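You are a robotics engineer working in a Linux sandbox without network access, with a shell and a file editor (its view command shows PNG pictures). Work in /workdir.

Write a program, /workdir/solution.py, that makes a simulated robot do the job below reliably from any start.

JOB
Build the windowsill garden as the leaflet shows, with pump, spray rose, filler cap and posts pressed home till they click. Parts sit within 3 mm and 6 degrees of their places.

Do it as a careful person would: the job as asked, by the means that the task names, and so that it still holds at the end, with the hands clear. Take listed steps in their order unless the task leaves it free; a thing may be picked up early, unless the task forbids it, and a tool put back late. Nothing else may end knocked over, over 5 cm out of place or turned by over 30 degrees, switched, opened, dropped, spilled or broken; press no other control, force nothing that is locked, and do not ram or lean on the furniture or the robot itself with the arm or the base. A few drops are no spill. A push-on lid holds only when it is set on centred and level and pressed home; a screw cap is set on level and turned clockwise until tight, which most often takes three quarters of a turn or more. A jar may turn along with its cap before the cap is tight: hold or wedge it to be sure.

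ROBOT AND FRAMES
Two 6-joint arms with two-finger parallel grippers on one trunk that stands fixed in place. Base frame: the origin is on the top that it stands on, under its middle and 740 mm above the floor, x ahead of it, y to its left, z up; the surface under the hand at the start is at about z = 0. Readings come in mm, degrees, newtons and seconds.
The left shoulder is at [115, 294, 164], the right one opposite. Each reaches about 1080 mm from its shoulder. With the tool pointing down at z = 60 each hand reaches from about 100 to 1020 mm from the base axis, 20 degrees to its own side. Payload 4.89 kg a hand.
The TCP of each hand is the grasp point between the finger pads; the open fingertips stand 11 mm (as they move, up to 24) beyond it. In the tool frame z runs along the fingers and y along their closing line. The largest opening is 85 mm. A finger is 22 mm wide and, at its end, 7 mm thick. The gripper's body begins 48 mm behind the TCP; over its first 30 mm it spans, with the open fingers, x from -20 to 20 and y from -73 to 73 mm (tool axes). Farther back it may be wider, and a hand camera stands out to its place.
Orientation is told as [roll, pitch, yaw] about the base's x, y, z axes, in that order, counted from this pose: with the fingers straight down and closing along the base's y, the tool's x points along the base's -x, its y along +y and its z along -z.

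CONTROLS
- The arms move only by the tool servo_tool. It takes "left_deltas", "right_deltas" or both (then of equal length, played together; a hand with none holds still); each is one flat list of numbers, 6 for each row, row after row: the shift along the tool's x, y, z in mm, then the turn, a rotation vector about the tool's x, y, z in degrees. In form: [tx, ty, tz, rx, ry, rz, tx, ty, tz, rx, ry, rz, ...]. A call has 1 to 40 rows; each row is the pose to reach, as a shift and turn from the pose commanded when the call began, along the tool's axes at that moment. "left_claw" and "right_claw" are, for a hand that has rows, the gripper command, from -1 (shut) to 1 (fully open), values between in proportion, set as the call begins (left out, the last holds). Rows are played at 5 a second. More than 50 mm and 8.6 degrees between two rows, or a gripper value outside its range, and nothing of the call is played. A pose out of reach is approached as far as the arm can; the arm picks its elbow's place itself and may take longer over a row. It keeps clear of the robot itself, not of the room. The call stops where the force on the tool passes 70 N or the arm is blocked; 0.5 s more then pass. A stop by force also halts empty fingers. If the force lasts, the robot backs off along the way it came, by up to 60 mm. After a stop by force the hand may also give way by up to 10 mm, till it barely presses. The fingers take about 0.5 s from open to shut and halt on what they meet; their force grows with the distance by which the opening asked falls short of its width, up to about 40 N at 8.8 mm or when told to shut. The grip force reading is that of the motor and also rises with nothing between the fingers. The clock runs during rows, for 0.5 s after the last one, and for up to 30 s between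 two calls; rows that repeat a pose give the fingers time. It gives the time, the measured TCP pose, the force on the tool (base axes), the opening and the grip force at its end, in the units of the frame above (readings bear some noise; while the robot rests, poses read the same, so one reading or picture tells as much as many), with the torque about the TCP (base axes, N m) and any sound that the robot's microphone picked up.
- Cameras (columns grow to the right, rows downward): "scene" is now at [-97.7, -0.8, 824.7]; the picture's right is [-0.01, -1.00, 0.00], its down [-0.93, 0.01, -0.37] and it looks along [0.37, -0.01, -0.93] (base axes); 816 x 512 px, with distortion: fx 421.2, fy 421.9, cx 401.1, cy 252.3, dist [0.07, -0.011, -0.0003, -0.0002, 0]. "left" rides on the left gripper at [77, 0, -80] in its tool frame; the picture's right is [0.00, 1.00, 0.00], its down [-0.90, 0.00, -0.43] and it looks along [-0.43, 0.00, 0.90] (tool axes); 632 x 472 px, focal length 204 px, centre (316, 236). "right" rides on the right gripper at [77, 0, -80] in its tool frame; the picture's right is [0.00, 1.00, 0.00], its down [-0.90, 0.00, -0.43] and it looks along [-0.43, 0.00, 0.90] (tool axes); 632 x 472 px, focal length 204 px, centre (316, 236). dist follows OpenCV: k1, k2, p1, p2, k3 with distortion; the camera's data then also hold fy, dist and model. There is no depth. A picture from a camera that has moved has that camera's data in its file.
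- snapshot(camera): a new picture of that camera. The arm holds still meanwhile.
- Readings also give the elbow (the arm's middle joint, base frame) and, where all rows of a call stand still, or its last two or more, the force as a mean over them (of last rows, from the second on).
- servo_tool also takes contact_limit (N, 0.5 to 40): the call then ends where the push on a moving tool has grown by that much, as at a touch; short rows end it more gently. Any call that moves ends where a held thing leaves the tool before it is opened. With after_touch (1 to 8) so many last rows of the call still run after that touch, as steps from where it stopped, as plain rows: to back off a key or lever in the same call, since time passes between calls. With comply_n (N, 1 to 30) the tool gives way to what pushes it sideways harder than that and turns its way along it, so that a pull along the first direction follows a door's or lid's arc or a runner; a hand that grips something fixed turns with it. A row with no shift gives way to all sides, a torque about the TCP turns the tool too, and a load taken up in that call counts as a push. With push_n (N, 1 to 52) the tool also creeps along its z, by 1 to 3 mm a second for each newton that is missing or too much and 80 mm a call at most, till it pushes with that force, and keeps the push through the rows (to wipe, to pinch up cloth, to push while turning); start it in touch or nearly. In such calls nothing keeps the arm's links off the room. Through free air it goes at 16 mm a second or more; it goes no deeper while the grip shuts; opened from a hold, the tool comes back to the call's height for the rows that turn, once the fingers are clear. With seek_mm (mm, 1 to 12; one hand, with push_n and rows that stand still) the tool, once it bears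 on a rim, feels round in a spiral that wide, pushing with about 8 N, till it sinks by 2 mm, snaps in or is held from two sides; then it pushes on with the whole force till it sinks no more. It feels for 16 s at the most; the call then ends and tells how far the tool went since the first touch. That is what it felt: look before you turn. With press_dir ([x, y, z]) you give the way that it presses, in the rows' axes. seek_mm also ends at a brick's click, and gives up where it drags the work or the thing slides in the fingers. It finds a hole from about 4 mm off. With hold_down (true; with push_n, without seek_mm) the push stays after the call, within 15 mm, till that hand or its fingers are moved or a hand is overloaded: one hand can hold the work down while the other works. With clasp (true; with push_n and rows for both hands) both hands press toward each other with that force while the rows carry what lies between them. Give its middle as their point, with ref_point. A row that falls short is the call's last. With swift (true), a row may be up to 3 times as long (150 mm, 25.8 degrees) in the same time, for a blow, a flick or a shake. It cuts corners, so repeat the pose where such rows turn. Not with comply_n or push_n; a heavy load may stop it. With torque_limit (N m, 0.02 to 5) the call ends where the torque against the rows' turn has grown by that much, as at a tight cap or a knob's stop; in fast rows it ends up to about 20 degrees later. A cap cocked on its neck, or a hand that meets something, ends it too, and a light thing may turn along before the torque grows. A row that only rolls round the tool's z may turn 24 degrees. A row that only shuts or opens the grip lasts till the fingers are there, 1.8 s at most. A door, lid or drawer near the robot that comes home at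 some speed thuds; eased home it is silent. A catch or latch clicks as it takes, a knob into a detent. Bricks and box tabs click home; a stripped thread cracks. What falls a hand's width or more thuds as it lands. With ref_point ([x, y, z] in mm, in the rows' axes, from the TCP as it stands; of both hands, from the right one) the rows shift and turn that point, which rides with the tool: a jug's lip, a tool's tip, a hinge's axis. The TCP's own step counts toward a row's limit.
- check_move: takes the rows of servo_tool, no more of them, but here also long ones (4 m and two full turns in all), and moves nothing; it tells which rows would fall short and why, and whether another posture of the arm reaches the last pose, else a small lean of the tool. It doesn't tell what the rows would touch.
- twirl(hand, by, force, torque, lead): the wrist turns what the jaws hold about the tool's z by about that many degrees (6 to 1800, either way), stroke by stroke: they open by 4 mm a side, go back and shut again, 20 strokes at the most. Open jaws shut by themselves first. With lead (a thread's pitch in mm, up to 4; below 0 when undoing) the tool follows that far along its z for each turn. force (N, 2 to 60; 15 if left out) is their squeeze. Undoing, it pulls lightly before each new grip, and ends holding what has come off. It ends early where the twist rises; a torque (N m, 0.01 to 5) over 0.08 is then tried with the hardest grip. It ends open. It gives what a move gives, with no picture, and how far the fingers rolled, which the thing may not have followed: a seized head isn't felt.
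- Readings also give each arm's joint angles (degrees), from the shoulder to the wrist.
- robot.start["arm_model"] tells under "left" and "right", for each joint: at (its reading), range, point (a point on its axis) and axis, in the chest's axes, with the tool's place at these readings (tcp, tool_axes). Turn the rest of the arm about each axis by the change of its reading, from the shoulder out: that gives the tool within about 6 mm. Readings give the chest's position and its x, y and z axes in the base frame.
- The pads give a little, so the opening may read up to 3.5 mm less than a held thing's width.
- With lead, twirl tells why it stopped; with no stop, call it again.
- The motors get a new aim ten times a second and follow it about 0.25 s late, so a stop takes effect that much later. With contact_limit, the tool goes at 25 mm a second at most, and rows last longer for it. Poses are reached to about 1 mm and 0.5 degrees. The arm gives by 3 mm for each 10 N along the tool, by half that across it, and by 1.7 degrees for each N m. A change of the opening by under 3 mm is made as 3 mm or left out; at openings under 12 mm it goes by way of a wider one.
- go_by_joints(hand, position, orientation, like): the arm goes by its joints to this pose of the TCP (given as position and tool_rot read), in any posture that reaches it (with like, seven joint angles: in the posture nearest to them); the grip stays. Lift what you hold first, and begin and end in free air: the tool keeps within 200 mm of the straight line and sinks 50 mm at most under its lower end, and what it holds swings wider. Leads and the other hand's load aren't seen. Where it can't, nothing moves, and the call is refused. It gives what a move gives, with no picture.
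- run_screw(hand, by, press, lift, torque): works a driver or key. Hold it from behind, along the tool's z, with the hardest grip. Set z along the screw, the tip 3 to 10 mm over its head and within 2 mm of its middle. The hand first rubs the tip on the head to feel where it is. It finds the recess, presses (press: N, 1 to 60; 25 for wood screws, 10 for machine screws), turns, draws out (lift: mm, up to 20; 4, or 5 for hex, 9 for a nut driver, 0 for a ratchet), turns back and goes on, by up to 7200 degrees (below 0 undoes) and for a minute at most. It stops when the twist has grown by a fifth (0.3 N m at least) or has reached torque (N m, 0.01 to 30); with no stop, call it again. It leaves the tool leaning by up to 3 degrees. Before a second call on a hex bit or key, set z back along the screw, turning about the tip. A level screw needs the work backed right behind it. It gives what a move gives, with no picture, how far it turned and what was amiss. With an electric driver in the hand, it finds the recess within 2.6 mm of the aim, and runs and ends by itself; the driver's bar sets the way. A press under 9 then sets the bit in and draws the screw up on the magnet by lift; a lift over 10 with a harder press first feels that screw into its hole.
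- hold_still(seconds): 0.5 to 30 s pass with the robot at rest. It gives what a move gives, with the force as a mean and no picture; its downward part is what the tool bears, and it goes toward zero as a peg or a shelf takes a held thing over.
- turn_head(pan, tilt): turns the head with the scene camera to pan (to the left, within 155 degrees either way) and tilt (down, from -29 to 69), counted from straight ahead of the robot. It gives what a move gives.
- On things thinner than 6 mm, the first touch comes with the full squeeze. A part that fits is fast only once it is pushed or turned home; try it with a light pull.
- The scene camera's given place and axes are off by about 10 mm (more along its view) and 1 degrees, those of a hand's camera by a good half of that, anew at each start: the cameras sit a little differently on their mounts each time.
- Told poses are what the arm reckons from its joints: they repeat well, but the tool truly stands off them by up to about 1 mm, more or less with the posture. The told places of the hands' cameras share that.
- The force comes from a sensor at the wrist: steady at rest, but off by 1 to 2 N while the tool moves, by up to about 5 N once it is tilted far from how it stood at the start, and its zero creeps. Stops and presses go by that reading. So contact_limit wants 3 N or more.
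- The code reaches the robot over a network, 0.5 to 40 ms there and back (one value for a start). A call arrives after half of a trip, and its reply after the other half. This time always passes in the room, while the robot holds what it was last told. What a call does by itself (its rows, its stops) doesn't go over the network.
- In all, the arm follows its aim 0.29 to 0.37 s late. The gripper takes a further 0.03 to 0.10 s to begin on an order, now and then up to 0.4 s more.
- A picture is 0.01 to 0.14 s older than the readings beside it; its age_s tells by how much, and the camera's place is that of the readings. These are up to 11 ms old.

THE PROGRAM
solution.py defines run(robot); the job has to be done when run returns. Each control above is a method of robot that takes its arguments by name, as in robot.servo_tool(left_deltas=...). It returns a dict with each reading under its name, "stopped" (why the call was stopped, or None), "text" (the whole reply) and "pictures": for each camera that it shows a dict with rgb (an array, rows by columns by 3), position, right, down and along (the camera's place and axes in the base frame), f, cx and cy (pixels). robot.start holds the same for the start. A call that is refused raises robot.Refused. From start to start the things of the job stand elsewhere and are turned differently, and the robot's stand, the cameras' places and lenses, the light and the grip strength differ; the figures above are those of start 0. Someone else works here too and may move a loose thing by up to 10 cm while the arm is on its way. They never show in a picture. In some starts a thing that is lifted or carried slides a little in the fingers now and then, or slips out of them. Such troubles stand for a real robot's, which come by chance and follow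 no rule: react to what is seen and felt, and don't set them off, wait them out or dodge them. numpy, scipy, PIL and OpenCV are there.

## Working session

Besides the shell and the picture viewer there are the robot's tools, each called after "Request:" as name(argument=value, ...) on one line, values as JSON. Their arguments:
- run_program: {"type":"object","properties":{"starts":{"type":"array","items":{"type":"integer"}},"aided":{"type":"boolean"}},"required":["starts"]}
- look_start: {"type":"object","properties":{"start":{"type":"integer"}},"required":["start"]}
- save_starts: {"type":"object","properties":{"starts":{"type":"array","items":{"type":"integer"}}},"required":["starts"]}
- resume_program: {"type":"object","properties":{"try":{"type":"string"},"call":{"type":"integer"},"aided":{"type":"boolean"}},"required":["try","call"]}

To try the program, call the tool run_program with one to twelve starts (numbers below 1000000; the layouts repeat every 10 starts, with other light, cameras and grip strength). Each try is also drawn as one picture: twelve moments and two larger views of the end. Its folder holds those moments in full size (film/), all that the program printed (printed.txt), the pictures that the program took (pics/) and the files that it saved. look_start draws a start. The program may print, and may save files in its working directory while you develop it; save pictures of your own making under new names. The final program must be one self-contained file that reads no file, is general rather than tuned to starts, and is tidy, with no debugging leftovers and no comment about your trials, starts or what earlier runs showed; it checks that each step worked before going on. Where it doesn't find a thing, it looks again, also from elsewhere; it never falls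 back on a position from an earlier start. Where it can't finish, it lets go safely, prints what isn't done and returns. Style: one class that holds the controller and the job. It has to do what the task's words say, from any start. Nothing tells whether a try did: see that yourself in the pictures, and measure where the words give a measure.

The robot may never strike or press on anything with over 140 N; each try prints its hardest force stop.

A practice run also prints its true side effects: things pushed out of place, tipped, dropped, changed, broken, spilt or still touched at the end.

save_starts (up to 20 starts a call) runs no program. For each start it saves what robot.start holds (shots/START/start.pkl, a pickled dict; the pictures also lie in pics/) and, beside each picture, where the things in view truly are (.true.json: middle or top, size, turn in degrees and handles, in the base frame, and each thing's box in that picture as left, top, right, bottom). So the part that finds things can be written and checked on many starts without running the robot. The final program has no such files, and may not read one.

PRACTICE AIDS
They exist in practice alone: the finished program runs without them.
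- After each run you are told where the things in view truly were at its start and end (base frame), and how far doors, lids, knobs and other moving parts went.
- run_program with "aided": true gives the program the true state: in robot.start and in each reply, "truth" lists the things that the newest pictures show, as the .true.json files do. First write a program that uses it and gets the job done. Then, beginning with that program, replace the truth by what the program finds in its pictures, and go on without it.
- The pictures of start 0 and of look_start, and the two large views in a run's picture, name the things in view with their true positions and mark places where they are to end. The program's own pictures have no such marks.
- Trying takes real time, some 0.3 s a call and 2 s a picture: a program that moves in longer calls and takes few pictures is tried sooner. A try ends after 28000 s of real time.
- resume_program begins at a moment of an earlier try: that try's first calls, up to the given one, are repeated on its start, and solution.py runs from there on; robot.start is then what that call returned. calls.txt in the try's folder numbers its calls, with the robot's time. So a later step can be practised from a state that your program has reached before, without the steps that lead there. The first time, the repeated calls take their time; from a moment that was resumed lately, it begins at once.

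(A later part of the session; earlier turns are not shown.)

```bash
cd /workdir && ls src dev && wc -l src/* && cat dev/build.sh dev/final.sh
```

```text
dev:
__pycache__
bench.pkl
brief.py
build.sh
cal0.pkl
cal1.pkl
cal2.pkl
cal3.pkl
cal4.pkl
cal5.pkl
cal6.pkl
cal7.pkl
cal8.pkl
cal9.pkl
calB.py
e1.py
e2.py
e3.py
ed.py
f.sh
final.sh
garden.py
garden_v20.py
harness.py
lib.py
m1.png
m2.png
meas.py
mkbench.py
mkworld.py
mont.py
mount3.pkl
o1
o2
sheet.py
solution_v22.py
t1.py
t10.py
t11.py
t12.py
t13.py
t14.py
t15.py
t16.py
t17.py
t18.py
t19.py
t2.py
t20.py
t21.py
t22.py
t23.py
t24.py
t25.py
t26.py
t27.py
t28.py
t29.py
t3.py
t30.py
t31.py
t32.py
t33.py
t34.py
t35.py
t36.py
t37.py
t38.py
t39.py
t4.py
t40.py
t41.py
t42.py
t43.py
t44.py
t45.py
t46.py
t47.py
t48.py
t49.py
t5.py
t6.py
t7.py
t8.py
t9.py
world0.pkl
world1.pkl
world2.pkl
world3.pkl
world4.pkl
world5.pkl
world6.pkl
world7.pkl
world8.pkl
world9.pkl

src:
00_head.py
05_math.py
07_shapes.py
08_parts.py
10_class.py
20_arm.py
30_motion.py
40_vision.py
45_detect.py
50_world.py
55_survey.py
60_grasp.py
70_handle.py
    44 src/00_head.py
    99 src/05_math.py
    61 src/07_shapes.py
   127 src/08_parts.py
    18 src/10_class.py
   161 src/20_arm.py
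   107 src/30_motion.py
   266 src/40_vision.py
   182 src/45_detect.py
    84 src/50_world.py
   226 src/55_survey.py
   129 src/60_grasp.py
   366 src/70_handle.py
  1870 total
#!/bin/bash
cd /workdir; cat src/[0-9]*.py > dev/garden.py; python3 -m py_compile dev/garden.py; wc -l dev/garden.py
#!/bin/bash
cd /workdir; dev/build.sh; cp dev/garden.py solution.py; printf '\n\ndef run(robot):\n    GardenBuilder(robot).build()\n' >> solution.py; python3 -m py_compile solution.py
```

```bash
cd /workdir && wc -c src/* && cat src/70_handle.py
```

```text
  2219 src/00_head.py
  3349 src/05_math.py
  3301 src/07_shapes.py
  8677 src/08_parts.py
   564 src/10_class.py
  9665 src/20_arm.py
  5301 src/30_motion.py
 16039 src/40_vision.py
 11949 src/45_detect.py
  4551 src/50_world.py
 12900 src/55_survey.py
  8677 src/60_grasp.py
 19769 src/70_handle.py
106961 total

    # ------------------------------------------------------------------ taking and placing

    def look(self, hand):
        """A picture for the work at hand; older ones are dropped, as things may have moved since."""
        self.views = self.views[-2:]
        return self.snap(hand)

    def confirm(self, thing, views, least=PRESENT - 0.06):
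        """Fits a loose thing to fresh pictures, and counts it as lost if the last one should show it and doesn't."""
        pose, score = self.settle(views, thing.pose, thing.form, thing)
        if len(views) > 1:
            score = self.settle(views[-1:], pose, thing.form, thing, reaches=(1.5,))[1]
        shown = self.in_sight(views[-1], carry(pose, thing.form.skin), self.screens(views[-1], thing))
        if score < least and shown.sum() > 8:
            self.lose(thing)
            return False
        thing.pose = pose
        return True

    def check_around(self, view, target):
        """Makes sure of the small parts near a place, and looks for those that have gone missing."""
        for thing in list(self.things):
            if (thing.kind in SMALL_PARTS and thing.seat is None and thing is not self.carried
                    and 1 < norm(thing.pose[:2, 3] - target[:2]) < 150 and self.witnesses([view], thing.pose, thing.form, thing)):
                self.confirm(thing, [view])
        if self.ghosts:
            places = self.free_places(5, 6)
            self.find_small(places[norm(places[:, :2] - target[:2]) < 220], SMALL_PARTS, False)

    def take(self, thing, plan):
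        """Grips and lifts a thing; False if it is not where the plan has it."""
        hand, opening, to_tool = plan.hand, plan.width + PLAY, inverse(thing.pose) @ plan.tool
        if not (self.make_way(hand, plan.beside) and self.travel(hand, shift(z=plan.hover) @ plan.tool)):
            return False
        self.set_opening(hand, opening)
        self.views = []
        above = self.look(hand)
        self.check_around(above, thing.pose[:3, 3])
        if not self.confirm(thing, [above]):
            return False
        tool = thing.pose @ to_tool
        if np.isinf(self.effort(hand, tool[None], opening, self.obstacles(thing), plan.beside)[0]):
            return False
        self.glide(hand, shift(z=HOVER - 10) @ tool)
        if not self.glide(hand, tool, 5, contact_limit=4) and self.confirm(thing, [above, self.look(hand)]):
            plan.start, tool = thing.pose, thing.pose @ to_tool
            self.glide(hand, tool, 2)
            self.set_opening(hand, plan.width - SQUEEZE.get(thing.kind, 10))
            if self.holds(plan):
                self.note_grip(thing, plan, self.look(hand))
                self.carried = thing
            else:
                self.set_opening(hand, opening)
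                self.lose(thing)
        self.glide(hand, shift(z=12) @ self.aim[hand], 4)
        self.glide(hand, shift(z=HOVER) @ tool, 15)
        return self.carried is not None

    def holds(self, plan):
        return self.state[plan.hand + '_gripper_force'] > 3 and abs(self.opening(plan.hand) - plan.width) < 3.5

    def note_grip(self, thing, plan, view):
        """Measures how a part sits in the fingers that have just closed on it, and keeps how it looks there."""
        spread = 0.6, 0.3, 0, 0, 0, 0.4
        thing.pose = self.fit([view], view.tool @ plan.held, thing.form, spread, (3, 1.5), [thing], self.pads(view))[0]
        plan.held, plan.seen = inverse(view.tool) @ thing.pose, self.trace(view, thing)

    @staticmethod
    def pads(view):
        """The level frame between the fingertips whose y is their closing line."""
        x, y, z = carry(view.tool, [[0, 0, fingertip(view.opening) - 6]])[0]
        return flat_poses(x, y, np.degrees(np.arctan2(-view.tool[0, 1], view.tool[1, 1])), z)

    def check_grip(self, thing, plan, view):
        """Makes sure that a part is still held, and measures how far it has sunk or swung between the fingers."""
        if not self.holds(plan):
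            raise InterruptedError('the hand is empty')
        thing.pose, pads, screens = view.tool @ plan.held, self.pads(view), self.screens(view, thing)

        def support(pose):
            return self.support([self.match_edges(view, pose, plan.seen, 1.5, screens)])

        # Only on a long, level part does the camera tell a swing from a slide.
        swing = 2.0 * (thing.kind in LONG_PARTS)
        guesses = [pads @ shift(z=-sunk) @ turn('y', angle) @ inverse(pads) @ thing.pose
                   for sunk in range(0, 15, 2) for angle in np.arange(-5 * swing, 5 * swing + 1)]
        slid, better = max((self.fit([view], pose, plan.seen, (0.3, 0.2, 2, 0, swing, 0.3), (3, 2, 1.5), [thing], pads)
                            for pose in sorted(guesses, key=support)[-3:]), key=lambda one: one[1])
        moved = np.abs(carry(thing.pose, thing.form.skin) - carry(slid, thing.form.skin))[:, 2].max()
        if moved > 2 and better > support(thing.pose) + 0.1 + 0.008 * min(moved, 15):
            thing.pose, plan.held = slid, inverse(view.tool) @ slid

    def register(self, view, trusted=True):
        """Sets the garden where this arm reckons it by a picture; False if the picture doesn't show it there."""
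        base = self.base()
        grounded = shift(z=-self.tank.pose[2, 3]) @ base.pose
        pose, support = self.fit([view], grounded, base.form, (2, 2, 1, 0, 0, 1), (4, 2.5, 1.5), [base])
        if trusted and support > 0.45:
            self.move_garden(pose)
        return support > 0.45

    def preview(self, thing, plan):
        """Measures the seat of a long part with the empty hand, from the same place above it as the part will be."""
        hand, place, tool = plan.hand, inverse(self.tank.pose) @ plan.end, plan.end @ inverse(plan.held)
        if not (self.make_way(hand, plan.beside) and self.travel(hand, shift(z=plan.hover) @ tool)):
            return False
        self.set_opening(hand, plan.width + PLAY)
        view = self.look(hand)
        if not self.register(view):
            self.seek_garden()
            return False
        plan.end = self.tank.pose @ place
        if thing.kind == 'bar':
            plan.end = self.fit([view], plan.end, POST_TOPS, (1, 1, 0, 0, 0, 0.2), (2.5, 1.5), self.all_of('post'))[0]
        return True

    def line_up(self, thing, plan, high):
        """Takes a fresh picture of a held part and the garden; None if the garden is not where it was.

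        Only from high up does the camera see enough of the garden to place it.
        """
        view, place = self.look(plan.hand), inverse(self.tank.pose) @ plan.end
        self.check_grip(thing, plan, view)
        if thing.kind not in LONG_PARTS and not self.register(view, high):
            return None
        plan.end = self.tank.pose @ place
        return view

    def find_seat(self, view, host, seat):
        """Where a picture shows a seat, going by the edges of its host around it."""
        form, local = SimpleNamespace(**vars(host.form)), inverse(host.seat) @ seat
        form.edges = form.edges[norm(form.edges[:, :2] - local[:2, 3]) < 30]
        return self.fit([view], host.pose, form, (0.7, 0.7, 0, 0, 0, 0), (3, 1.5), [host])[0] @ local

    def carry_to(self, thing, plan):
        """Brings a held thing over the place it is to go."""
        load = np.c_[carry(plan.held, thing.form.skin), np.full(len(thing.form.skin), 2.0)]
        hovers = np.array([shift(z=height) @ plan.end @ inverse(plan.held) for height in range(25, 200, 5)])
        joints = self.postures(plan.hand, hovers)
        hovers, joints = hovers[np.isfinite(joints).all(1)], joints[np.isfinite(joints).all(1)]
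        if not len(hovers):
            return False
        gaps = self.clearance(plan.hand, joints, self.obstacles(), plan.width, load, PART_HEIGHT, plan.beside)
        return self.travel(plan.hand, hovers[np.minimum(gaps, TRAVEL_MARGIN + 2).argmax()], load)

    def lower(self, hand, tool, rim):
        """Lowers the hand toward a pose, slowly at the height of a rim and at the end; tells how high it bears."""
        start = (self.aim[hand] - tool)[2, 3]
        heights = np.r_[start:rim + 4:-4.0, rim + 3:rim - 3:-1.0, rim - 3:3:-3.0, min(3, rim - 3):-BEYOND:-1.0]
        self.glide(hand, shift(z=start) @ tool, 3)
        self.play(hand, [shift(z=height) @ tool for height in heights[heights <= start]], contact_limit=4)
        if self.state['stopped'] and self.load(hand)[2] < 2.5:
            self.glide(hand, shift(z=-2.2) @ self.aim[hand], 1.5)
        return (self.tool(hand) - tool)[2, 3]

    def press(self, hand, force, lowest):
        """Pushes down in short steps till something snaps in, or that force or height is reached."""
        for _ in range(20):
            if self.snapped() or self.load(hand)[2] > force or self.tool(hand)[2, 3] < lowest:
                break
            if self.glide(hand, shift(z=-2) @ self.aim[hand], 1.1):
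                break

    def snapped(self):
        return 'snap' in self.heard or 'click' in self.heard

    def let_go(self, thing, plan):
        hand = plan.hand
        self.glide(hand, shift(z=max((self.tool(hand) - self.aim[hand])[2, 3] - 0.5, 0)) @ self.aim[hand], 3)
        thing.pose, self.carried = self.tool(hand) @ plan.held, None
        self.set_opening(hand, plan.width + RELEASE)
        self.glide(hand, shift(z=20) @ self.aim[hand], 7)
        self.glide(hand, shift(z=HOVER - 35) @ self.aim[hand])

    def set_down(self, thing, plan, anyway=False):
        """Sets a held thing down for a new grip, unless something is seen or felt to be in the way.

        What may then roll or topple counts as lost, so that it is looked at anew.
        """
        view = self.look(plan.hand)
        self.check_around(view, plan.end[:3, 3])
        self.check_grip(thing, plan, view)
        tool = plan.end @ inverse(plan.held)
        if anyway or distance_to_blocks(carry(plan.end, thing.form.skin), self.solids(thing)).min() > 15:
            landed = self.lower(plan.hand, tool, 8) < 12
            if landed or anyway:
                self.let_go(thing, plan)
                thing.pose = shift(*(thing.pose - plan.end)[:2, 3]) @ plan.end
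                if not landed or thing.form.round and abs(thing.pose[2, 2]) < 0.9:
                    self.lose(thing)
        return self.carried is None

    def put_back(self, thing, plan):
        """Sets a held thing down where it was taken from, else at a free place, else right below the hand."""
        self.glide(plan.hand, shift(z=ENTRY[thing.kind][0] + 75) @ self.aim[plan.hand], 8)
        goal = self.spots(thing, thing.form.stances[1] if thing.kind == 'post' else plan.start)
        goal.ends, goal.costs = np.r_[[plan.start], goal.ends], np.r_[0, goal.costs]
        costs = self.putting(plan, plan.hand, goal, self.obstacles(), plan.beside)
        for index in costs.argsort()[:3]:
            plan.end = goal.ends[index]
            if np.isfinite(costs[index]) and self.carry_to(thing, plan):
                break
        else:
            here = self.tool(plan.hand) @ plan.held
            plan.end = shift(z=-carry(here, thing.form.skin)[:, 2].min()) @ here
        self.set_down(thing, plan, True)

    def push_on(self, hand, thing, force):
        """Pushes on a part's top with the fingers shut; tells how high above that top they bear."""
        top = carry(thing.pose, [thing.form.blocks[:, 7].max() * UP])[0]
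        tools = shift(*top) @ turn('z', heading(self.aim[hand]) + np.arange(0, 360, 15)) @ DOWNWARD @ shift(z=-fingertip(0))
        costs = self.effort(hand, tools, 0, self.obstacles(thing), self.joints(self.other(hand)))
        tool = tools[(costs + norm(tools[:, :3, 0] - self.aim[hand][:3, 0])).argmin()]
        self.set_opening(hand, 0)
        if np.isinf(costs.min()) or not self.travel(hand, shift(z=70) @ tool):
            return np.inf
        before, view = thing.pose, self.look(hand)
        if not (self.confirm(thing, [view]) if thing.seat is None else self.register(view)):
            return np.inf
        tool = thing.pose @ inverse(before) @ tool
        height = self.lower(hand, tool, 5)
        if height < 9:
            self.press(hand, force, tool[2, 3] - BEYOND)
        self.glide(hand, shift(z=max(height, 0) + 10) @ tool, 5)
        self.glide(hand, shift(z=70) @ tool)
        return height

    def lid_on_top(self, dome, plan):
        """Feels which way up a dome stands that has fallen, as its clear lid can't be seen."""
        height = self.push_on(plan.hand, dome, 0) if self.make_way(plan.hand, plan.beside) else np.inf
        dome.fallen = np.isinf(height) and plan.setbacks < 3
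        if height < 1.5 - BEYOND:
            dome.pose = dome.pose @ dome.form.stances[2]
        return 1.5 - BEYOND < height < BEYOND

    def verify(self, thing, plan, height):
        """Whether pictures show a part down in its seat, and in the middle of it; it was let go that much higher."""
        views = [self.look(plan.hand)]
        self.register(views[0])
        for _ in range(3):
            fits = [self.fit(views, shift(z=z) @ thing.pose, thing.form, (0.7, 0.7, 0.5, 0, 0, 0), (2.5, 1.5), [thing])
                    for z in np.arange(0, max(height, 1), 4)]
            thing.pose, support = max(fits, key=lambda one: one[1] + 0.1 * (one is fits[0]))
            if support > PRESENT:
                aside = norm((thing.pose - self.tank.pose @ thing.seat)[:2, 3]) * (thing.kind in LOOSE_FITS)
                return thing.pose is fits[0][0] and aside < 2.0 + 0.3 * plan.setbacks
            thing.pose, views = fits[0][0], [self.look_at(self.on_top(thing.pose[:3, 3]), 220) or views[0]]
        self.lose(thing)
        return False

    def catches(self, hand, tool):
        """Lowers a long part to a pose just past a rim; tells whether an end of it bears there."""
        torque = np.array(self.state[hand + '_ft_torque'])
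        self.glide(hand, shift(z=(self.aim[hand] - tool)[2, 3]) @ tool, 3)
        self.glide(hand, tool, 1.5)
        self.call('hold_still', seconds=0.5)
        return self.load(hand)[2] > 4 or norm((self.state[hand + '_ft_torque'] - torque)[:2]) > 0.3

    def insert(self, thing, plan, host, seat):
        """Lines a held part up with its seat and lowers it in; where it lands on a rim, it is tried a little aside."""
        hand, long, (entry, slack) = plan.hand, thing.kind in LONG_PARTS, ENTRY[thing.kind]
        self.heard = ''
        for index, (x, y) in enumerate(PROBES[:1] * 2 + PROBES):
            view = self.line_up(thing, plan, index == 0)
            if view is None:
                return False
            if index < 2 and not long and host.kind != 'deck':
                plan.end = self.find_seat(view, host, seat)
                if thing.kind in LOOSE_FITS:
                    plan.end[:2, 3] = (plan.end + self.tank.pose @ seat)[:2, 3] / 2
            tool = plan.end @ inverse(plan.held)
            tool = shift(*(x * tool[:3, 0] + y * tool[:3, 1])[:2]) @ tool
            if index < 2:
                self.glide(hand, shift(z=entry + (25, 7)[index]) @ tool, 5, contact_limit=5)
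                continue
            height = entry if long and self.catches(hand, shift(z=entry - 4) @ tool) else self.lower(hand, tool, entry)
            if 1 - BEYOND < height < slack:
                break
            self.glide(hand, shift(z=max(entry, height) + 6) @ tool, 4)
        else:
            return False
        if thing.kind in CLICKING:
            self.press(hand, 28, tool[2, 3] - 2.5)
        self.let_go(thing, plan)
        thing.seat, thing.pose = seat, plan.end
        if thing.kind in CLICKING and not self.snapped():
            self.push_on(hand, thing, 52)
        if not (self.snapped() if thing.kind in CLICKING else self.verify(thing, plan, height)):
            thing.seat = None
        return thing.seat is not None

    def recover(self, hand):
        """After a part has left the fingers: counts it as lost below the hand, and lifts the hand clear."""
        thing, self.carried = self.carried, None
        thing.pose = shift(*self.tool(hand)[:2, 3]) @ turn('z', heading(thing.pose))
        self.lose(thing)
        self.glide(hand, shift(z=max(170 - self.tool(hand)[2, 3], 30)) @ self.aim[hand])
        self.set_opening(hand, FULL_OPENING)
        self.views = []

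    def options(self, kind, seat, setbacks):
        """Plans, each with its thing, that take a part toward its seat or else move something out of the way."""
        loose = [thing for thing in self.things if thing.kind in GRIPS and thing.seat is None]
        blocking = [thing for thing in loose
                    if distance_to_blocks(carry(thing.pose, thing.form.skin), self.blocks_of(kind, seat)).min() < 8]
        wanted = blocking or [thing for thing in loose if thing.kind == kind]
        plans = [(self.choose(thing, seat if thing.kind == kind else None, setbacks), thing) for thing in wanted]
        if wanted and not any(plan for plan, _ in plans):
            places = np.array([thing.pose[:2, 3] for thing in wanted] + [seat[:2, 3]])
            plans = [(self.choose(thing, None, setbacks), thing) for thing in loose
                     if thing.kind in SMALL_PARTS and norm(places - thing.pose[:2, 3]).min() < 110]
        return [(plan, thing) for plan, thing in plans if plan]

    def attempt(self, thing, plan, host):
        """Carries a plan out, and leaves the hand empty; tells whether all went as planned."""
        seat = inverse(self.tank.pose) @ plan.end
        # From higher up the camera sees both ends of the bar.
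        plan.hover = HOVER + 45 * (plan.seated and thing.kind == 'bar')
        if plan.seated and thing.kind == 'dome' and thing.fallen and not self.lid_on_top(thing, plan):
            return False
        if plan.seated and thing.kind in LONG_PARTS and not self.preview(thing, plan) or not self.take(thing, plan):
            return False
        arrived = self.carry_to(thing, plan)
        if arrived and (self.insert(thing, plan, host, seat) if plan.seated else self.set_down(thing, plan)):
            return True
        if self.carried:
            self.put_back(thing, plan)
            if arrived and plan.seated:
                self.seek_garden()
                if thing.fallen:
                    self.lose(thing)
        return False

    def install(self, kind, host_kind, place):
        """One step of the leaflet; tells whether it was done."""
        setbacks = 0
        for _ in range(18):
            if self.missing(kind):
                self.seek(kind)
            seat = self.tank.pose @ shift(*place)
            host = min((thing for thing in self.all_of(host_kind) if thing.seat is not None),
                       key=lambda thing: norm(thing.pose[:3, 3] - seat[:3, 3]))
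            plan, thing = min(self.options(kind, seat, setbacks), key=lambda option: option[0].cost, default=(None, None))
            try:
                setbacks += 3 if plan is None else not self.attempt(thing, plan, host)
            except InterruptedError:
                self.recover(plan.hand)
            if thing and thing.seat is not None:
                return True
            if setbacks > 8:
                break
        return False

    def build(self):
        """Does the job, draws the hands back and prints what is left undone."""
        steps = list(STEPS)
        try:
            if self.survey():
                while steps and self.install(*steps[0]):
                    del steps[0]
            for hand in HANDS:
                self.park(hand)
        except self.robot.Refused as refusal:
            print('The robot refused a move:', refusal)
        print('Not done: ' + ', '.join(step[0] for step in steps) if steps else 'The garden is built.')
```

```bash
cd /workdir && cat src/00_head.py src/08_parts.py src/10_class.py src/60_grasp.py
```

```text
"""Builds the windowsill garden with two arms, guided by the hand cameras and the wrist forces.

Lengths are in mm, angles in degrees, forces in N. A pose is a 4 x 4 matrix.
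"""
from itertools import product
from types import SimpleNamespace

import cv2
import numpy as np
from scipy.optimize import least_squares
from scipy.spatial.transform import Rotation

HANDS = ('left', 'right')
UP = np.array([0.0, 0.0, 1.0])

# The right arm; the left one is its mirror image.
SHOULDER = np.array([60.0, -420.0, 163.9])
UPPER_ARM, FOREARM, WRIST_SIDE, WRIST_LINK, HAND_LENGTH = 425.0, 392.0, 134.0, 100.0, 242.1
JOINT_LOW = np.array([-166.0, -91.0, 9.0, -62.0, 14.0, -171.0])
JOINT_HIGH = np.array([166.0, 108.0, 158.0, 269.0, 166.0, 171.0])
JOINT_WEIGHT = np.array([1.0, 1.0, 0.7, 0.4, 0.4, 0.25])
PARKED = np.array([-25.0, -25.0, 80.0, 55.0, 90.0, -25.0])
PARKINGS = [PARKED + [turned, 0, 0, 0, 0, 0] for turned in (0, -50, 50)]
DOWNWARD = np.diag([-1.0, 1.0, -1.0, 1.0])
FULL_OPENING = 85.0
CAMERA, PALM = np.array([77.0, 0.0, -80.0]), np.array([0.0, 0.0, -65.0])  # in the tool frame
SIGHT = np.array([-0.309, 0.0, 0.951])  # a line of sight that passes well clear of the fingers
TRAVEL_MARGIN = 12.0
OUT_OF_REACH = 'out of reach'
TABLE = np.array([625.0, 476.0])  # half its length and depth
PART_HEIGHT = 66.0  # travel stays above loose parts, wherever they are
SURE, PRESENT = 0.6, 0.42  # the scores from which a new sighting is believed, and a thing counts as still there

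CLOSE = 370.0  # the range within which a picture tells the small parts apart
HOVER = 95.0  # how far above a grasp the hand comes to look
PLAY, RELEASE = 14.0, 8.0  # how much wider than a part the fingers open to take it and to let it go
RELAY = 5.0  # the cost of setting a part down for a new grip
SPOT_TURNS = 12
BEYOND = 5.0  # how far past its expected end the hand feels for a contact
GIVE = np.array([0.15, 0.15, 0.3])  # of the arm along the tool's axes, in mm per N
# Where a part is tried, along the tool's x and y; the camera is least sure of x.
PROBES = sorted(((x + 0.55 * (row % 2), 0.9 * row) for x in np.arange(-3, 4) * 1.1 for row in range(-2, 3)),
                key=lambda probe: np.hypot(probe[0], 1.5 * probe[1]))[:16]



def tank_shape():
    """The label is on the side toward -y; four ribs on the floor guide the pump."""
    edges = [rectangle(140, 70, 68, 14), rectangle(137.4, 67.4, 68, 12)]
    blocks = [block(0, 0, 140, 70, 0, 5)]
    for side in (-1, 1):
        edges += [circle(12.5, 50, side * 153, 0, -40 - side * 90, 220 - side * 90), circle(7, 50, side * 153),
                  rectangle(2, 12, 9, 0.5, x=side * 24.7), rectangle(8, 2, 9, 0.5, y=side * 18.5)]
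        blocks += [block(0, side * 68.5, 136, 1.5, 0, 68), block(side * 138.5, 0, 1.5, 66, 0, 68),
                   drum(12.5, 15, 50, side * 153)]
    marks = np.r_[rectangle(138.7, 68.7, 68, 14)[1::4], circle(8, 50, 153)[::5], circle(8, 50, -153)[::5]]
    label = np.array([(x, -70.5, z) for x in range(-100, 101, 25) for z in (25, 47)])
    return shape(edges, blocks, marks=marks, colour='green', pieces=[label])


def deck_shape():
    """The dipstick's hole is toward -y, the filler neck toward y."""
    holes = [circle(21, 12, x, y) for x, y in POD_PLACES]
    edges = [rectangle(140, 70, 12), circle(6.5, 12, 0, -44), circle(9.5, 22, 0, 44), rectangle(26.5, 6, 32)]
    blocks = [block(0, 0, 140, 70, 0, 12), block(0, 0, 26.5, 6, 12, 32), drum(11, 12, 22, 0, 44)]
    return shape(edges + holes, blocks, marks=np.r_[edges[0][2::5], np.concatenate(holes)[::4]], colour='green',
                 pieces=[np.r_[edges[0], rectangle(140, 70, 6)]])


def bar_shape():
    stripe, holes = rectangle(140, 6.8, 16), np.r_[circle(4.2, 16, -153), circle(4.2, 16, 153)]
    top = np.r_[rectangle(166, 19, 16), stripe]
    return shape([cuboid(166, 19, 0, 16), stripe, holes], [block(0, 0, 166, 19, 0, 16)], colour='green', pieces=[stripe],
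                 marks=top[::2], ends=np.r_[top[top[:, 3] == 0], holes])


def post_shape():
    """The foot goes into the tank, the pin into the bar. Only as it lies does it mirror the light from above."""
    cones = [(5.5, 0, 5.5, POST_FOOT), (6.9, POST_FOOT, 6.9, 148), (3.7, 148, 3.7, 161)]
    rims = [circle(5, 0), circle(6.9, POST_FOOT), circle(6.9, 148), circle(2.5, 163)]
    return shape(rims, cones=cones, pieces=[np.r_[circle(*cone[:2]), circle(*cone[2:])] for cone in cones],
                 ends=np.concatenate(rims), rests=[turn('y', 90)], colour='metal', count=2)


def leaflet_shape():
    """The sheet's foot lies along x; it leans back toward y."""
    corners = np.array([[-211, 0, 0], [211, 0, 0], [211, 150.7, 266], [-211, 150.7, 266]], float)
    edges = np.concatenate([line(corners[k - 1], corners[k]) for k in range(4)])
    blocks = [block(0, (z * 0.566 + 193) / 2, 211, (193 - z * 0.566) / 2, z, z + 19) for z in np.arange(14) * 19]
    return shape([edges], blocks, marks=edges[1::3], hollow=True)


def table_shape():
    """The table with what adjoins it: a bench with plants at one end, and a leaning board behind it."""
    blocks = [block(-925, 0, 300, 1500, 0, 165), block(-1000, 0, 250, 1500, 165, 330),
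              block(-250, 640, 20, 25, 0, 240), block(250, 640, 20, 25, 0, 240), block(0, 1100, 600, 400, 0, 200)]
    blocks += [block(0, 690 - (z - 140) * 0.3, 292, 18, z, z + 42) for z in range(160, 400, 42)]
    return shape([rectangle(*TABLE, 0, 20)], blocks, hollow=True)


def turned_shape(cones, lines=(), lean=0.0, painted=0, **more):
    """A round thing. lean is how its axis slopes when it lies; its colour begins with the cone painted."""
    rims = [[circle(cone[0], cone[1]), circle(cone[2], cone[3])] for cone in cones]
    edges = [rims[0][0]] * (len(cones) > 1) + rims[-1] + [circle(*rim) for rim in lines]
    return shape(edges, cones=cones, pieces=[np.concatenate(pair) for pair in rims[painted:]],
                 rests=[turn('y', 90 - lean), turn('y', 180)], **more)


POST_FOOT = 26.0
POD_PLACES = [(x, y) for x in (-98, 98) for y in (-33, 33)]
SHAPES = {
    'table': table_shape(), 'tank': tank_shape(), 'deck': deck_shape(), 'leaflet': leaflet_shape(), 'bar': bar_shape(),
    'holder': shape([cuboid(75, 25, 0, 32)] + [circle(6.1, 32, x) for x in (-50, 0, 50)], [block(0, 0, 75, 25, 0, 32)],
                    marks=cuboid(75, 25, 0, 32)[::4]),
    'post': post_shape(),
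    'pump': shape([cuboid(21.4, 15.4, 0.5, 27.5, 2), circle(4.3, 39.6)], [block(0, 0, 21.4, 15.4, 0.5, 27.5)],
                  [(4.4, 28, 4.4, 39.6)], colour='black', pieces=[cuboid(21.4, 15.4, 0.5, 27.5, 0)],
                  rests=[turn('x', 90), turn('y', 90), turn('y', 145)], round=False),
    'rose': turned_shape([(9.3, 0, 9.3, 16.5), (14, 16.5, 14, 22.7)], lean=16, colour='blue',
                         blocks=[drum(11, 22, 25)]),
    'cap': turned_shape([(15.4, 0, 15.4, 17.5)], colour='yellow'),
    'dipstick': turned_shape([(5.9, 0, 5.9, 56), (10.5, 56, 10.5, 68)], lean=4.7, painted=1, colour='red'),
    'basket': turned_shape([(15, 0, 18.5, 33.7), (24.25, 33.7, 24.25, 45.5)], [(19.9, 45.5)], 15, colour='black', count=4),
    'pod': turned_shape([(13.3, 0, 16.7, 52.4)], lean=3.7, colour='brown', count=4, blocks=[drum(10, 52, 64)]),
    'dome': turned_shape([(27.6, 0, 27.6, 43)], count=4)}
# For parts that look much the same when they are turned over or round: that turn, and the marks that tell it.
TELLING = {'deck': (turn('z', 180), shape([circle(6.5, 12, 0, -44), circle(9.5, 22, 0, 44)], SHAPES['deck'].blocks)),
           'cap': (shift(z=17.5) @ DOWNWARD, shape([circle(11.4, 0)], SHAPES['cap'].blocks)),
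           'dome': (shift(z=43) @ DOWNWARD, shape([circle(27.6, 2)], SHAPES['dome'].blocks, colour='green')),
           'post': (shift(z=163) @ DOWNWARD, shape([circle(6.9, 148)], SHAPES['post'].blocks, SHAPES['post'].cones[2:]))}
POST_TOPS = shape([circle(radius, z, x) for x in (-153, 153) for radius, z in ((6.6, 0), (3.9, 12))],
                  [drum(radius, bottom, top, x) for x in (-153, 153) for radius, bottom, top in ((6.9, -99, 0), (3.4, 0, 14))])
SMALL_PARTS = ('rose', 'dipstick', 'cap', 'pod', 'basket', 'pump', 'dome')
RIVALS = {'pump': 'basket', 'basket': 'pump', 'cap': 'pod'}  # parts of much the same colour

# How each part is taken, the best way first: its width there, the middle of the grip (x, z), how far the fingertips reach
# past that, and the part's axis along which the fingers close (None for a round part).
GRIPS = {'pump': [(32, 0, 17, 7, 1), (44, 0, 17, 7, 0), (39.6, 0, 20, 7, 2)],
         'rose': [(28, 0, 19.5, 9, None), (25, 0, 12.5, 9, 2)],
         'deck': [(12, 0, 24, 9, 1)],
         'cap': [(31, 0, 11, 6, None), (17.5, 0, 9, 9, 2)],
         'dipstick': [(21, 0, 62, 3.5, None), (69, 0, 34.5, 5, 2)],
         'basket': [(48.5, 0, 40, 3.5, None), (46, 0, 23, 17, 2)],
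         'pod': [(33, 0, 50, 4, None)],
         'dome': [(55, 0, 32, 10, None), (43, 0, 21.5, 0, 2)],
         'post': [(13.8, 0, 128, 14, None), (13.8, 0, 80, 4, None)],
         'bar': [(38, x, 9, 6, 1) for x in (0, -35, 35)]}
SEAT_TILT = {'dome': 16, 'post': 65, 'dipstick': 65, 'deck': 35}
SQUEEZE = {'pod': 3.0, 'dome': 3.5, 'basket': 4.0}  # how far under its width a frail part is gripped
# How far each part goes into its seat, and how much of that may be left when it first bears.
ENTRY = {'pump': (6, 2.3), 'rose': (12, 8), 'deck': (7, 2.3), 'cap': (9, 5), 'dipstick': (55, 50), 'basket': (34, 25),
         'pod': (43, 35), 'dome': (12, 4), 'post': (POST_FOOT, 20), 'bar': (16, 3)}
LONG_PARTS = ('deck', 'bar')  # they hide their seats, and swing in the fingers when one end bears
CLICKING = ('pump', 'rose', 'cap', 'post')
LOOSE_FITS = ('basket', 'pod', 'dome')  # their seats don't centre them
SYMMETRY = {'pump': 180, 'bar': 180, 'deck': 360}

# Ranges of red over green and of blue over both, as logarithms of ratios to the table's.
COLOURS = {'blue': [(-3, 0.1), (0.3, 3)], 'green': [(-3, -0.2), (-1, 0.0)], 'red': [(0.6, 3), (-3, 0)],
           'yellow': [(-0.2, 0.75), (-3, -0.3)], 'brown': [(-0.1, 0.85), (-1.3, -0.33)],
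           'black': [(-0.25, 0.6), (-0.3, 0.4)], 'metal': [(0.1, 3), (-0.1, 3)]}
MAST = np.array([drum(45, 0, 70), block(-27, -10, 97, 35, 60, 100)]
                + [drum(22, z, z + 40, -14 - (z - 80) * 0.2) for z in range(100, 900, 40)])

# The leaflet's steps: the part, what it is seated on, and its place in the tank's frame.
DECK_TOP = 73.0
STEPS = ([('pump', 'tank', (0, 0, 6)), ('rose', 'pump', (0, 0, 34)), ('deck', 'tank', (0, 0, DECK_TOP - 12)),
          ('cap', 'deck', (0, 44, DECK_TOP + 1)), ('dipstick', 'deck', (0, -44, DECK_TOP - 55))]
         + [(kind, host, (x, y, DECK_TOP + z)) for kind, host, z in
            (('basket', 'deck', -34), ('pod', 'basket', -31), ('dome', 'basket', 0)) for x, y in POD_PLACES]
         + [('post', 'tank', (x, 0, 50 - POST_FOOT)) for x in (-153, 153)] + [('bar', 'tank', (0, 0, 172))])

class GardenBuilder:
    def __init__(self, robot):
        self.robot = robot
        self.state = robot.start
        self.aim = {hand: self.tool(hand) for hand in HANDS}
        self.unloaded = {hand: self.force(hand) for hand in HANDS}
        self.random = np.random.default_rng(0)
        self.mount = {hand: np.eye(4) for hand in HANDS}
        self.table_tone = {}
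        self.things = []
        self.ghosts = []
        self.carried = None
        self.heard = ''
        self.views = []
        self.sought = []
        self.table = self.tank = None


    # ------------------------------------------------------------------ choosing grasps

    @staticmethod
    def grasps(thing):
        """The ways to take a thing as it rests: its pose in the hand, the width, and the tool poses that give both."""
        pose, found = thing.pose, []
        ground = carry(pose, thing.form.skin)[:, 2].min()
        for rank, (width, x, z, depth, axis) in enumerate(GRIPS[thing.kind]):
            if axis is not None and abs(pose[2, axis]) > 0.3:
                continue
            middle = carry(pose, [[x, 0, z]])[0]
            standing = axis is None and abs(pose[2, 2]) > 0.999
            closing = pose[:3, axis] if axis is not None else pose[:3, 1] if standing else np.cross(UP, pose[:3, 2])
            for turned in range(0, 360, 360 if standing else 30 if axis is None and abs(pose[2, 2]) > 0.97 else 180):
                yaw = np.degrees(np.arctan2(closing[1], closing[0])) - 90 + turned
                for pitch in (0, 15, -15, 30, -30, 42, -42, 52, -52, 62, -62):
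                    sunk = depth * np.cos(np.radians(pitch)) + 11 * abs(np.sin(np.radians(pitch))) + 2.5 + ground - middle[2]
                    tool = (shift(*middle + max(sunk, 0) * UP) @ turn('z', yaw) @ turn('y', pitch) @ DOWNWARD
                            @ shift(z=depth - fingertip(width)))
                    held = inverse(tool) @ pose
                    if sunk > depth + 3 or distance_to_blocks(carry(inverse(held), [PALM]), thing.form.blocks).min() < 25:
                        continue
                    spins = np.arange(0, 360, 15) if standing else np.zeros(1)
                    seats = x == 0 and abs(held[1, 2]) < 0.03 and -held[2, 2] > np.cos(np.radians(SEAT_TILT.get(thing.kind, 2)))
                    found.append(SimpleNamespace(held=held, width=width, seats=seats, cost=1.2 * rank + max(sunk, 0) / 4,
                                                 tools=shift(*middle) @ turn('z', spins) @ shift(*-middle) @ tool))
        return found

    def effort(self, hand, tools, opening, blocks, beside):
        """How awkward each tool pose is to come down to; infinite where that can't be done."""
        costs = np.full(len(tools), np.inf)
        tilts = np.degrees(np.arccos(np.clip(-tools[:, 2, 2], -1, 1)))
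        joints = [self.postures(hand, shift(z=height) @ tools) for height in (0, 30, 60, HOVER)]
        kept = np.flatnonzero(np.isfinite(joints).all((0, 2)) & (tilts < 66))
        gaps = np.full(len(tools), np.inf)
        for level, margin in zip(joints, (1.0, 2.0, 3.0, 5.0)):
            if len(kept):
                gap = self.clearance(hand, level[kept], blocks, opening, floor=-20.0, beside=beside)
                gaps[kept] = np.minimum(gaps[kept], gap)
                kept = kept[gap > margin]
        if len(kept):
            room = np.minimum(joints[0] - JOINT_LOW, JOINT_HIGH - joints[0])[kept].min(1)
            low = self.clearance(hand, joints[0][kept], MAST, opening, beside=beside) < 1.0
            body = self.clearance(hand, joints[0][kept], MAST, opening, floor=-np.inf, beside=beside)
            sight = carry(tools[kept], np.linspace(CAMERA, (fingertip(opening) - 8) * UP, 16)[:-2])
            blind = distance_to_blocks(sight, blocks).min(axis=(1, 2)) < 4
            costs[kept] = np.where(low, np.inf, tilts[kept] / 12 + 16 / (gaps[kept] + 1) + 10 / (room + 4) + 5 * blind
                                   + 30 / (body + 4) + np.abs(joints[0][kept, 5]) / 300
                                   + np.maximum(joints[0][kept, 0] - 70, 0) / 8)
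        return costs

    def spots(self, thing, stance):
        """Poses at free places near the tank in which a thing can be set down for a new grip, with their costs."""
        stance = shift(*-carry(stance, [thing.form.middle])[0, :2], -carry(stance, thing.form.skin)[:, 2].min()) @ stance
        size = norm(carry(stance, thing.form.skin)[:, :2]).max()
        places, blocks = self.free_places(40, 20, thing), self.obstacles(thing)
        room = distance_to_blocks(places + 20 * UP, blocks).min(1) - size
        headroom = distance_to_blocks(places + 130 * UP, blocks).min(1)
        rim = (TABLE - np.abs(carry(inverse(self.table.pose), places)[:, :2])).min(1) - size
        cost = (norm(places - self.tank.pose[:3, 3]) / 300 + 3 * (norm(places - thing.pose[:3, 3]) < 60)
                + ([80, 100, 250] / np.maximum(np.c_[room - 15, headroom, rim], 1)).sum(1))
        chosen = []
        for index in cost.argsort():
            if len(chosen) < 14 and (norm(places[chosen] - places[index]) > 100).all():
                chosen.append(index)
        chosen, yaws = (axis.ravel() for axis in np.meshgrid(chosen, np.arange(SPOT_TURNS) * 360 / SPOT_TURNS))
        ends = flat_poses(*places[chosen, :2].T, yaws) @ stance
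        blocked = distance_to_blocks(carry(ends, thing.form.skin), blocks).min(axis=(1, 2)) < 25
        return SimpleNamespace(seated=False, ends=ends, costs=np.where(blocked, np.inf, RELAY + cost[chosen] - cost.min()))

    def destinations(self, thing, seat):
        """Sets of poses that a thing may be put in, with their costs: its seat, then the steps that lead there."""
        goal = None
        if seat is not None:
            ends = seat @ turn('z', np.arange(0, 360, SYMMETRY.get(thing.kind, 15)))
            goal = SimpleNamespace(seated=True, ends=ends, costs=np.zeros(len(ends)))
            yield goal
        stances = [np.eye(4)] * (thing.kind != 'post')
        if thing.pose[2, 2] < 0.8:
            stances.append(thing.pose if thing.pose[2, 2] > -0.8 else turn('y', 90))
        for stance in stances:
            step = self.spots(thing, stance)
            onward = self.onward(thing, step.ends, goal) if goal else np.zeros(len(step.ends))
            if thing.form.round and stance[2, 2] == 1:
                onward = np.tile(onward.reshape(SPOT_TURNS, -1).min(0), SPOT_TURNS)
            goal, step.costs = step, step.costs + onward
            yield goal

    def putting(self, grasp, hand, goal, blocks, beside):
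        """What it costs to put a thing that is held in this way into each pose of a set."""
        if goal.seated and not grasp.seats:
            return np.full(len(goal.ends), np.inf)
        return goal.costs + self.effort(hand, goal.ends @ inverse(grasp.held), grasp.width + RELEASE, blocks, beside)

    def onward(self, thing, starts, goal):
        """For each of some resting poses, what it costs to take a thing from there to a set of poses."""
        costs, blocks = np.full(len(starts), goal.costs.min() + 40), self.obstacles(thing)
        for grasp, hand in product(self.grasps(SimpleNamespace(kind=thing.kind, form=thing.form, pose=starts[0])), HANDS):
            put = self.putting(grasp, hand, goal, blocks, PARKED).min()
            if np.isfinite(put):
                picks = self.effort(hand, starts @ inverse(grasp.held), grasp.width + PLAY, blocks, PARKED)
                costs = np.minimum(costs, grasp.cost + picks + put)
        return costs

    def choose(self, thing, seat, setbacks):
        """The best way to bring a thing to its seat or a step nearer to that; None if there is none.

        Setbacks blur the costs, so that a way that has failed is not chosen again and again.
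        """
        blocks, best = self.obstacles(thing), SimpleNamespace(cost=np.inf)
        for goal in self.destinations(thing, seat):
            for beside, grasp, hand in product(PARKINGS, self.grasps(thing), HANDS):
                start = grasp.cost + 3 * (beside is not PARKINGS[0]) + 0.5 * (not self.parked(self.other(hand)))
                start += self.random.uniform(0, setbacks)
                if start + goal.costs.min() + np.degrees(np.arccos(-grasp.tools[0, 2, 2])) / 12 + 1 > best.cost:
                    continue
                picks = start + self.effort(hand, grasp.tools, grasp.width + PLAY, blocks, beside)
                picks += self.random.uniform(0, setbacks, len(picks))
                if picks.min() + goal.costs.min() + 1 < best.cost:
                    puts = self.putting(grasp, hand, goal, blocks, beside)
                    puts += self.random.uniform(0, setbacks, len(puts))
                    if picks.min() + puts.min() < best.cost:
                        best = SimpleNamespace(cost=picks.min() + puts.min(), hand=hand, beside=beside,
                                               seated=goal.seated, tool=grasp.tools[picks.argmin()], held=grasp.held,
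                                               width=grasp.width, end=goal.ends[puts.argmin()], setbacks=setbacks)
            if best.cost < 2 * RELAY + 4:
                break
        return best if np.isfinite(best.cost) else None
```

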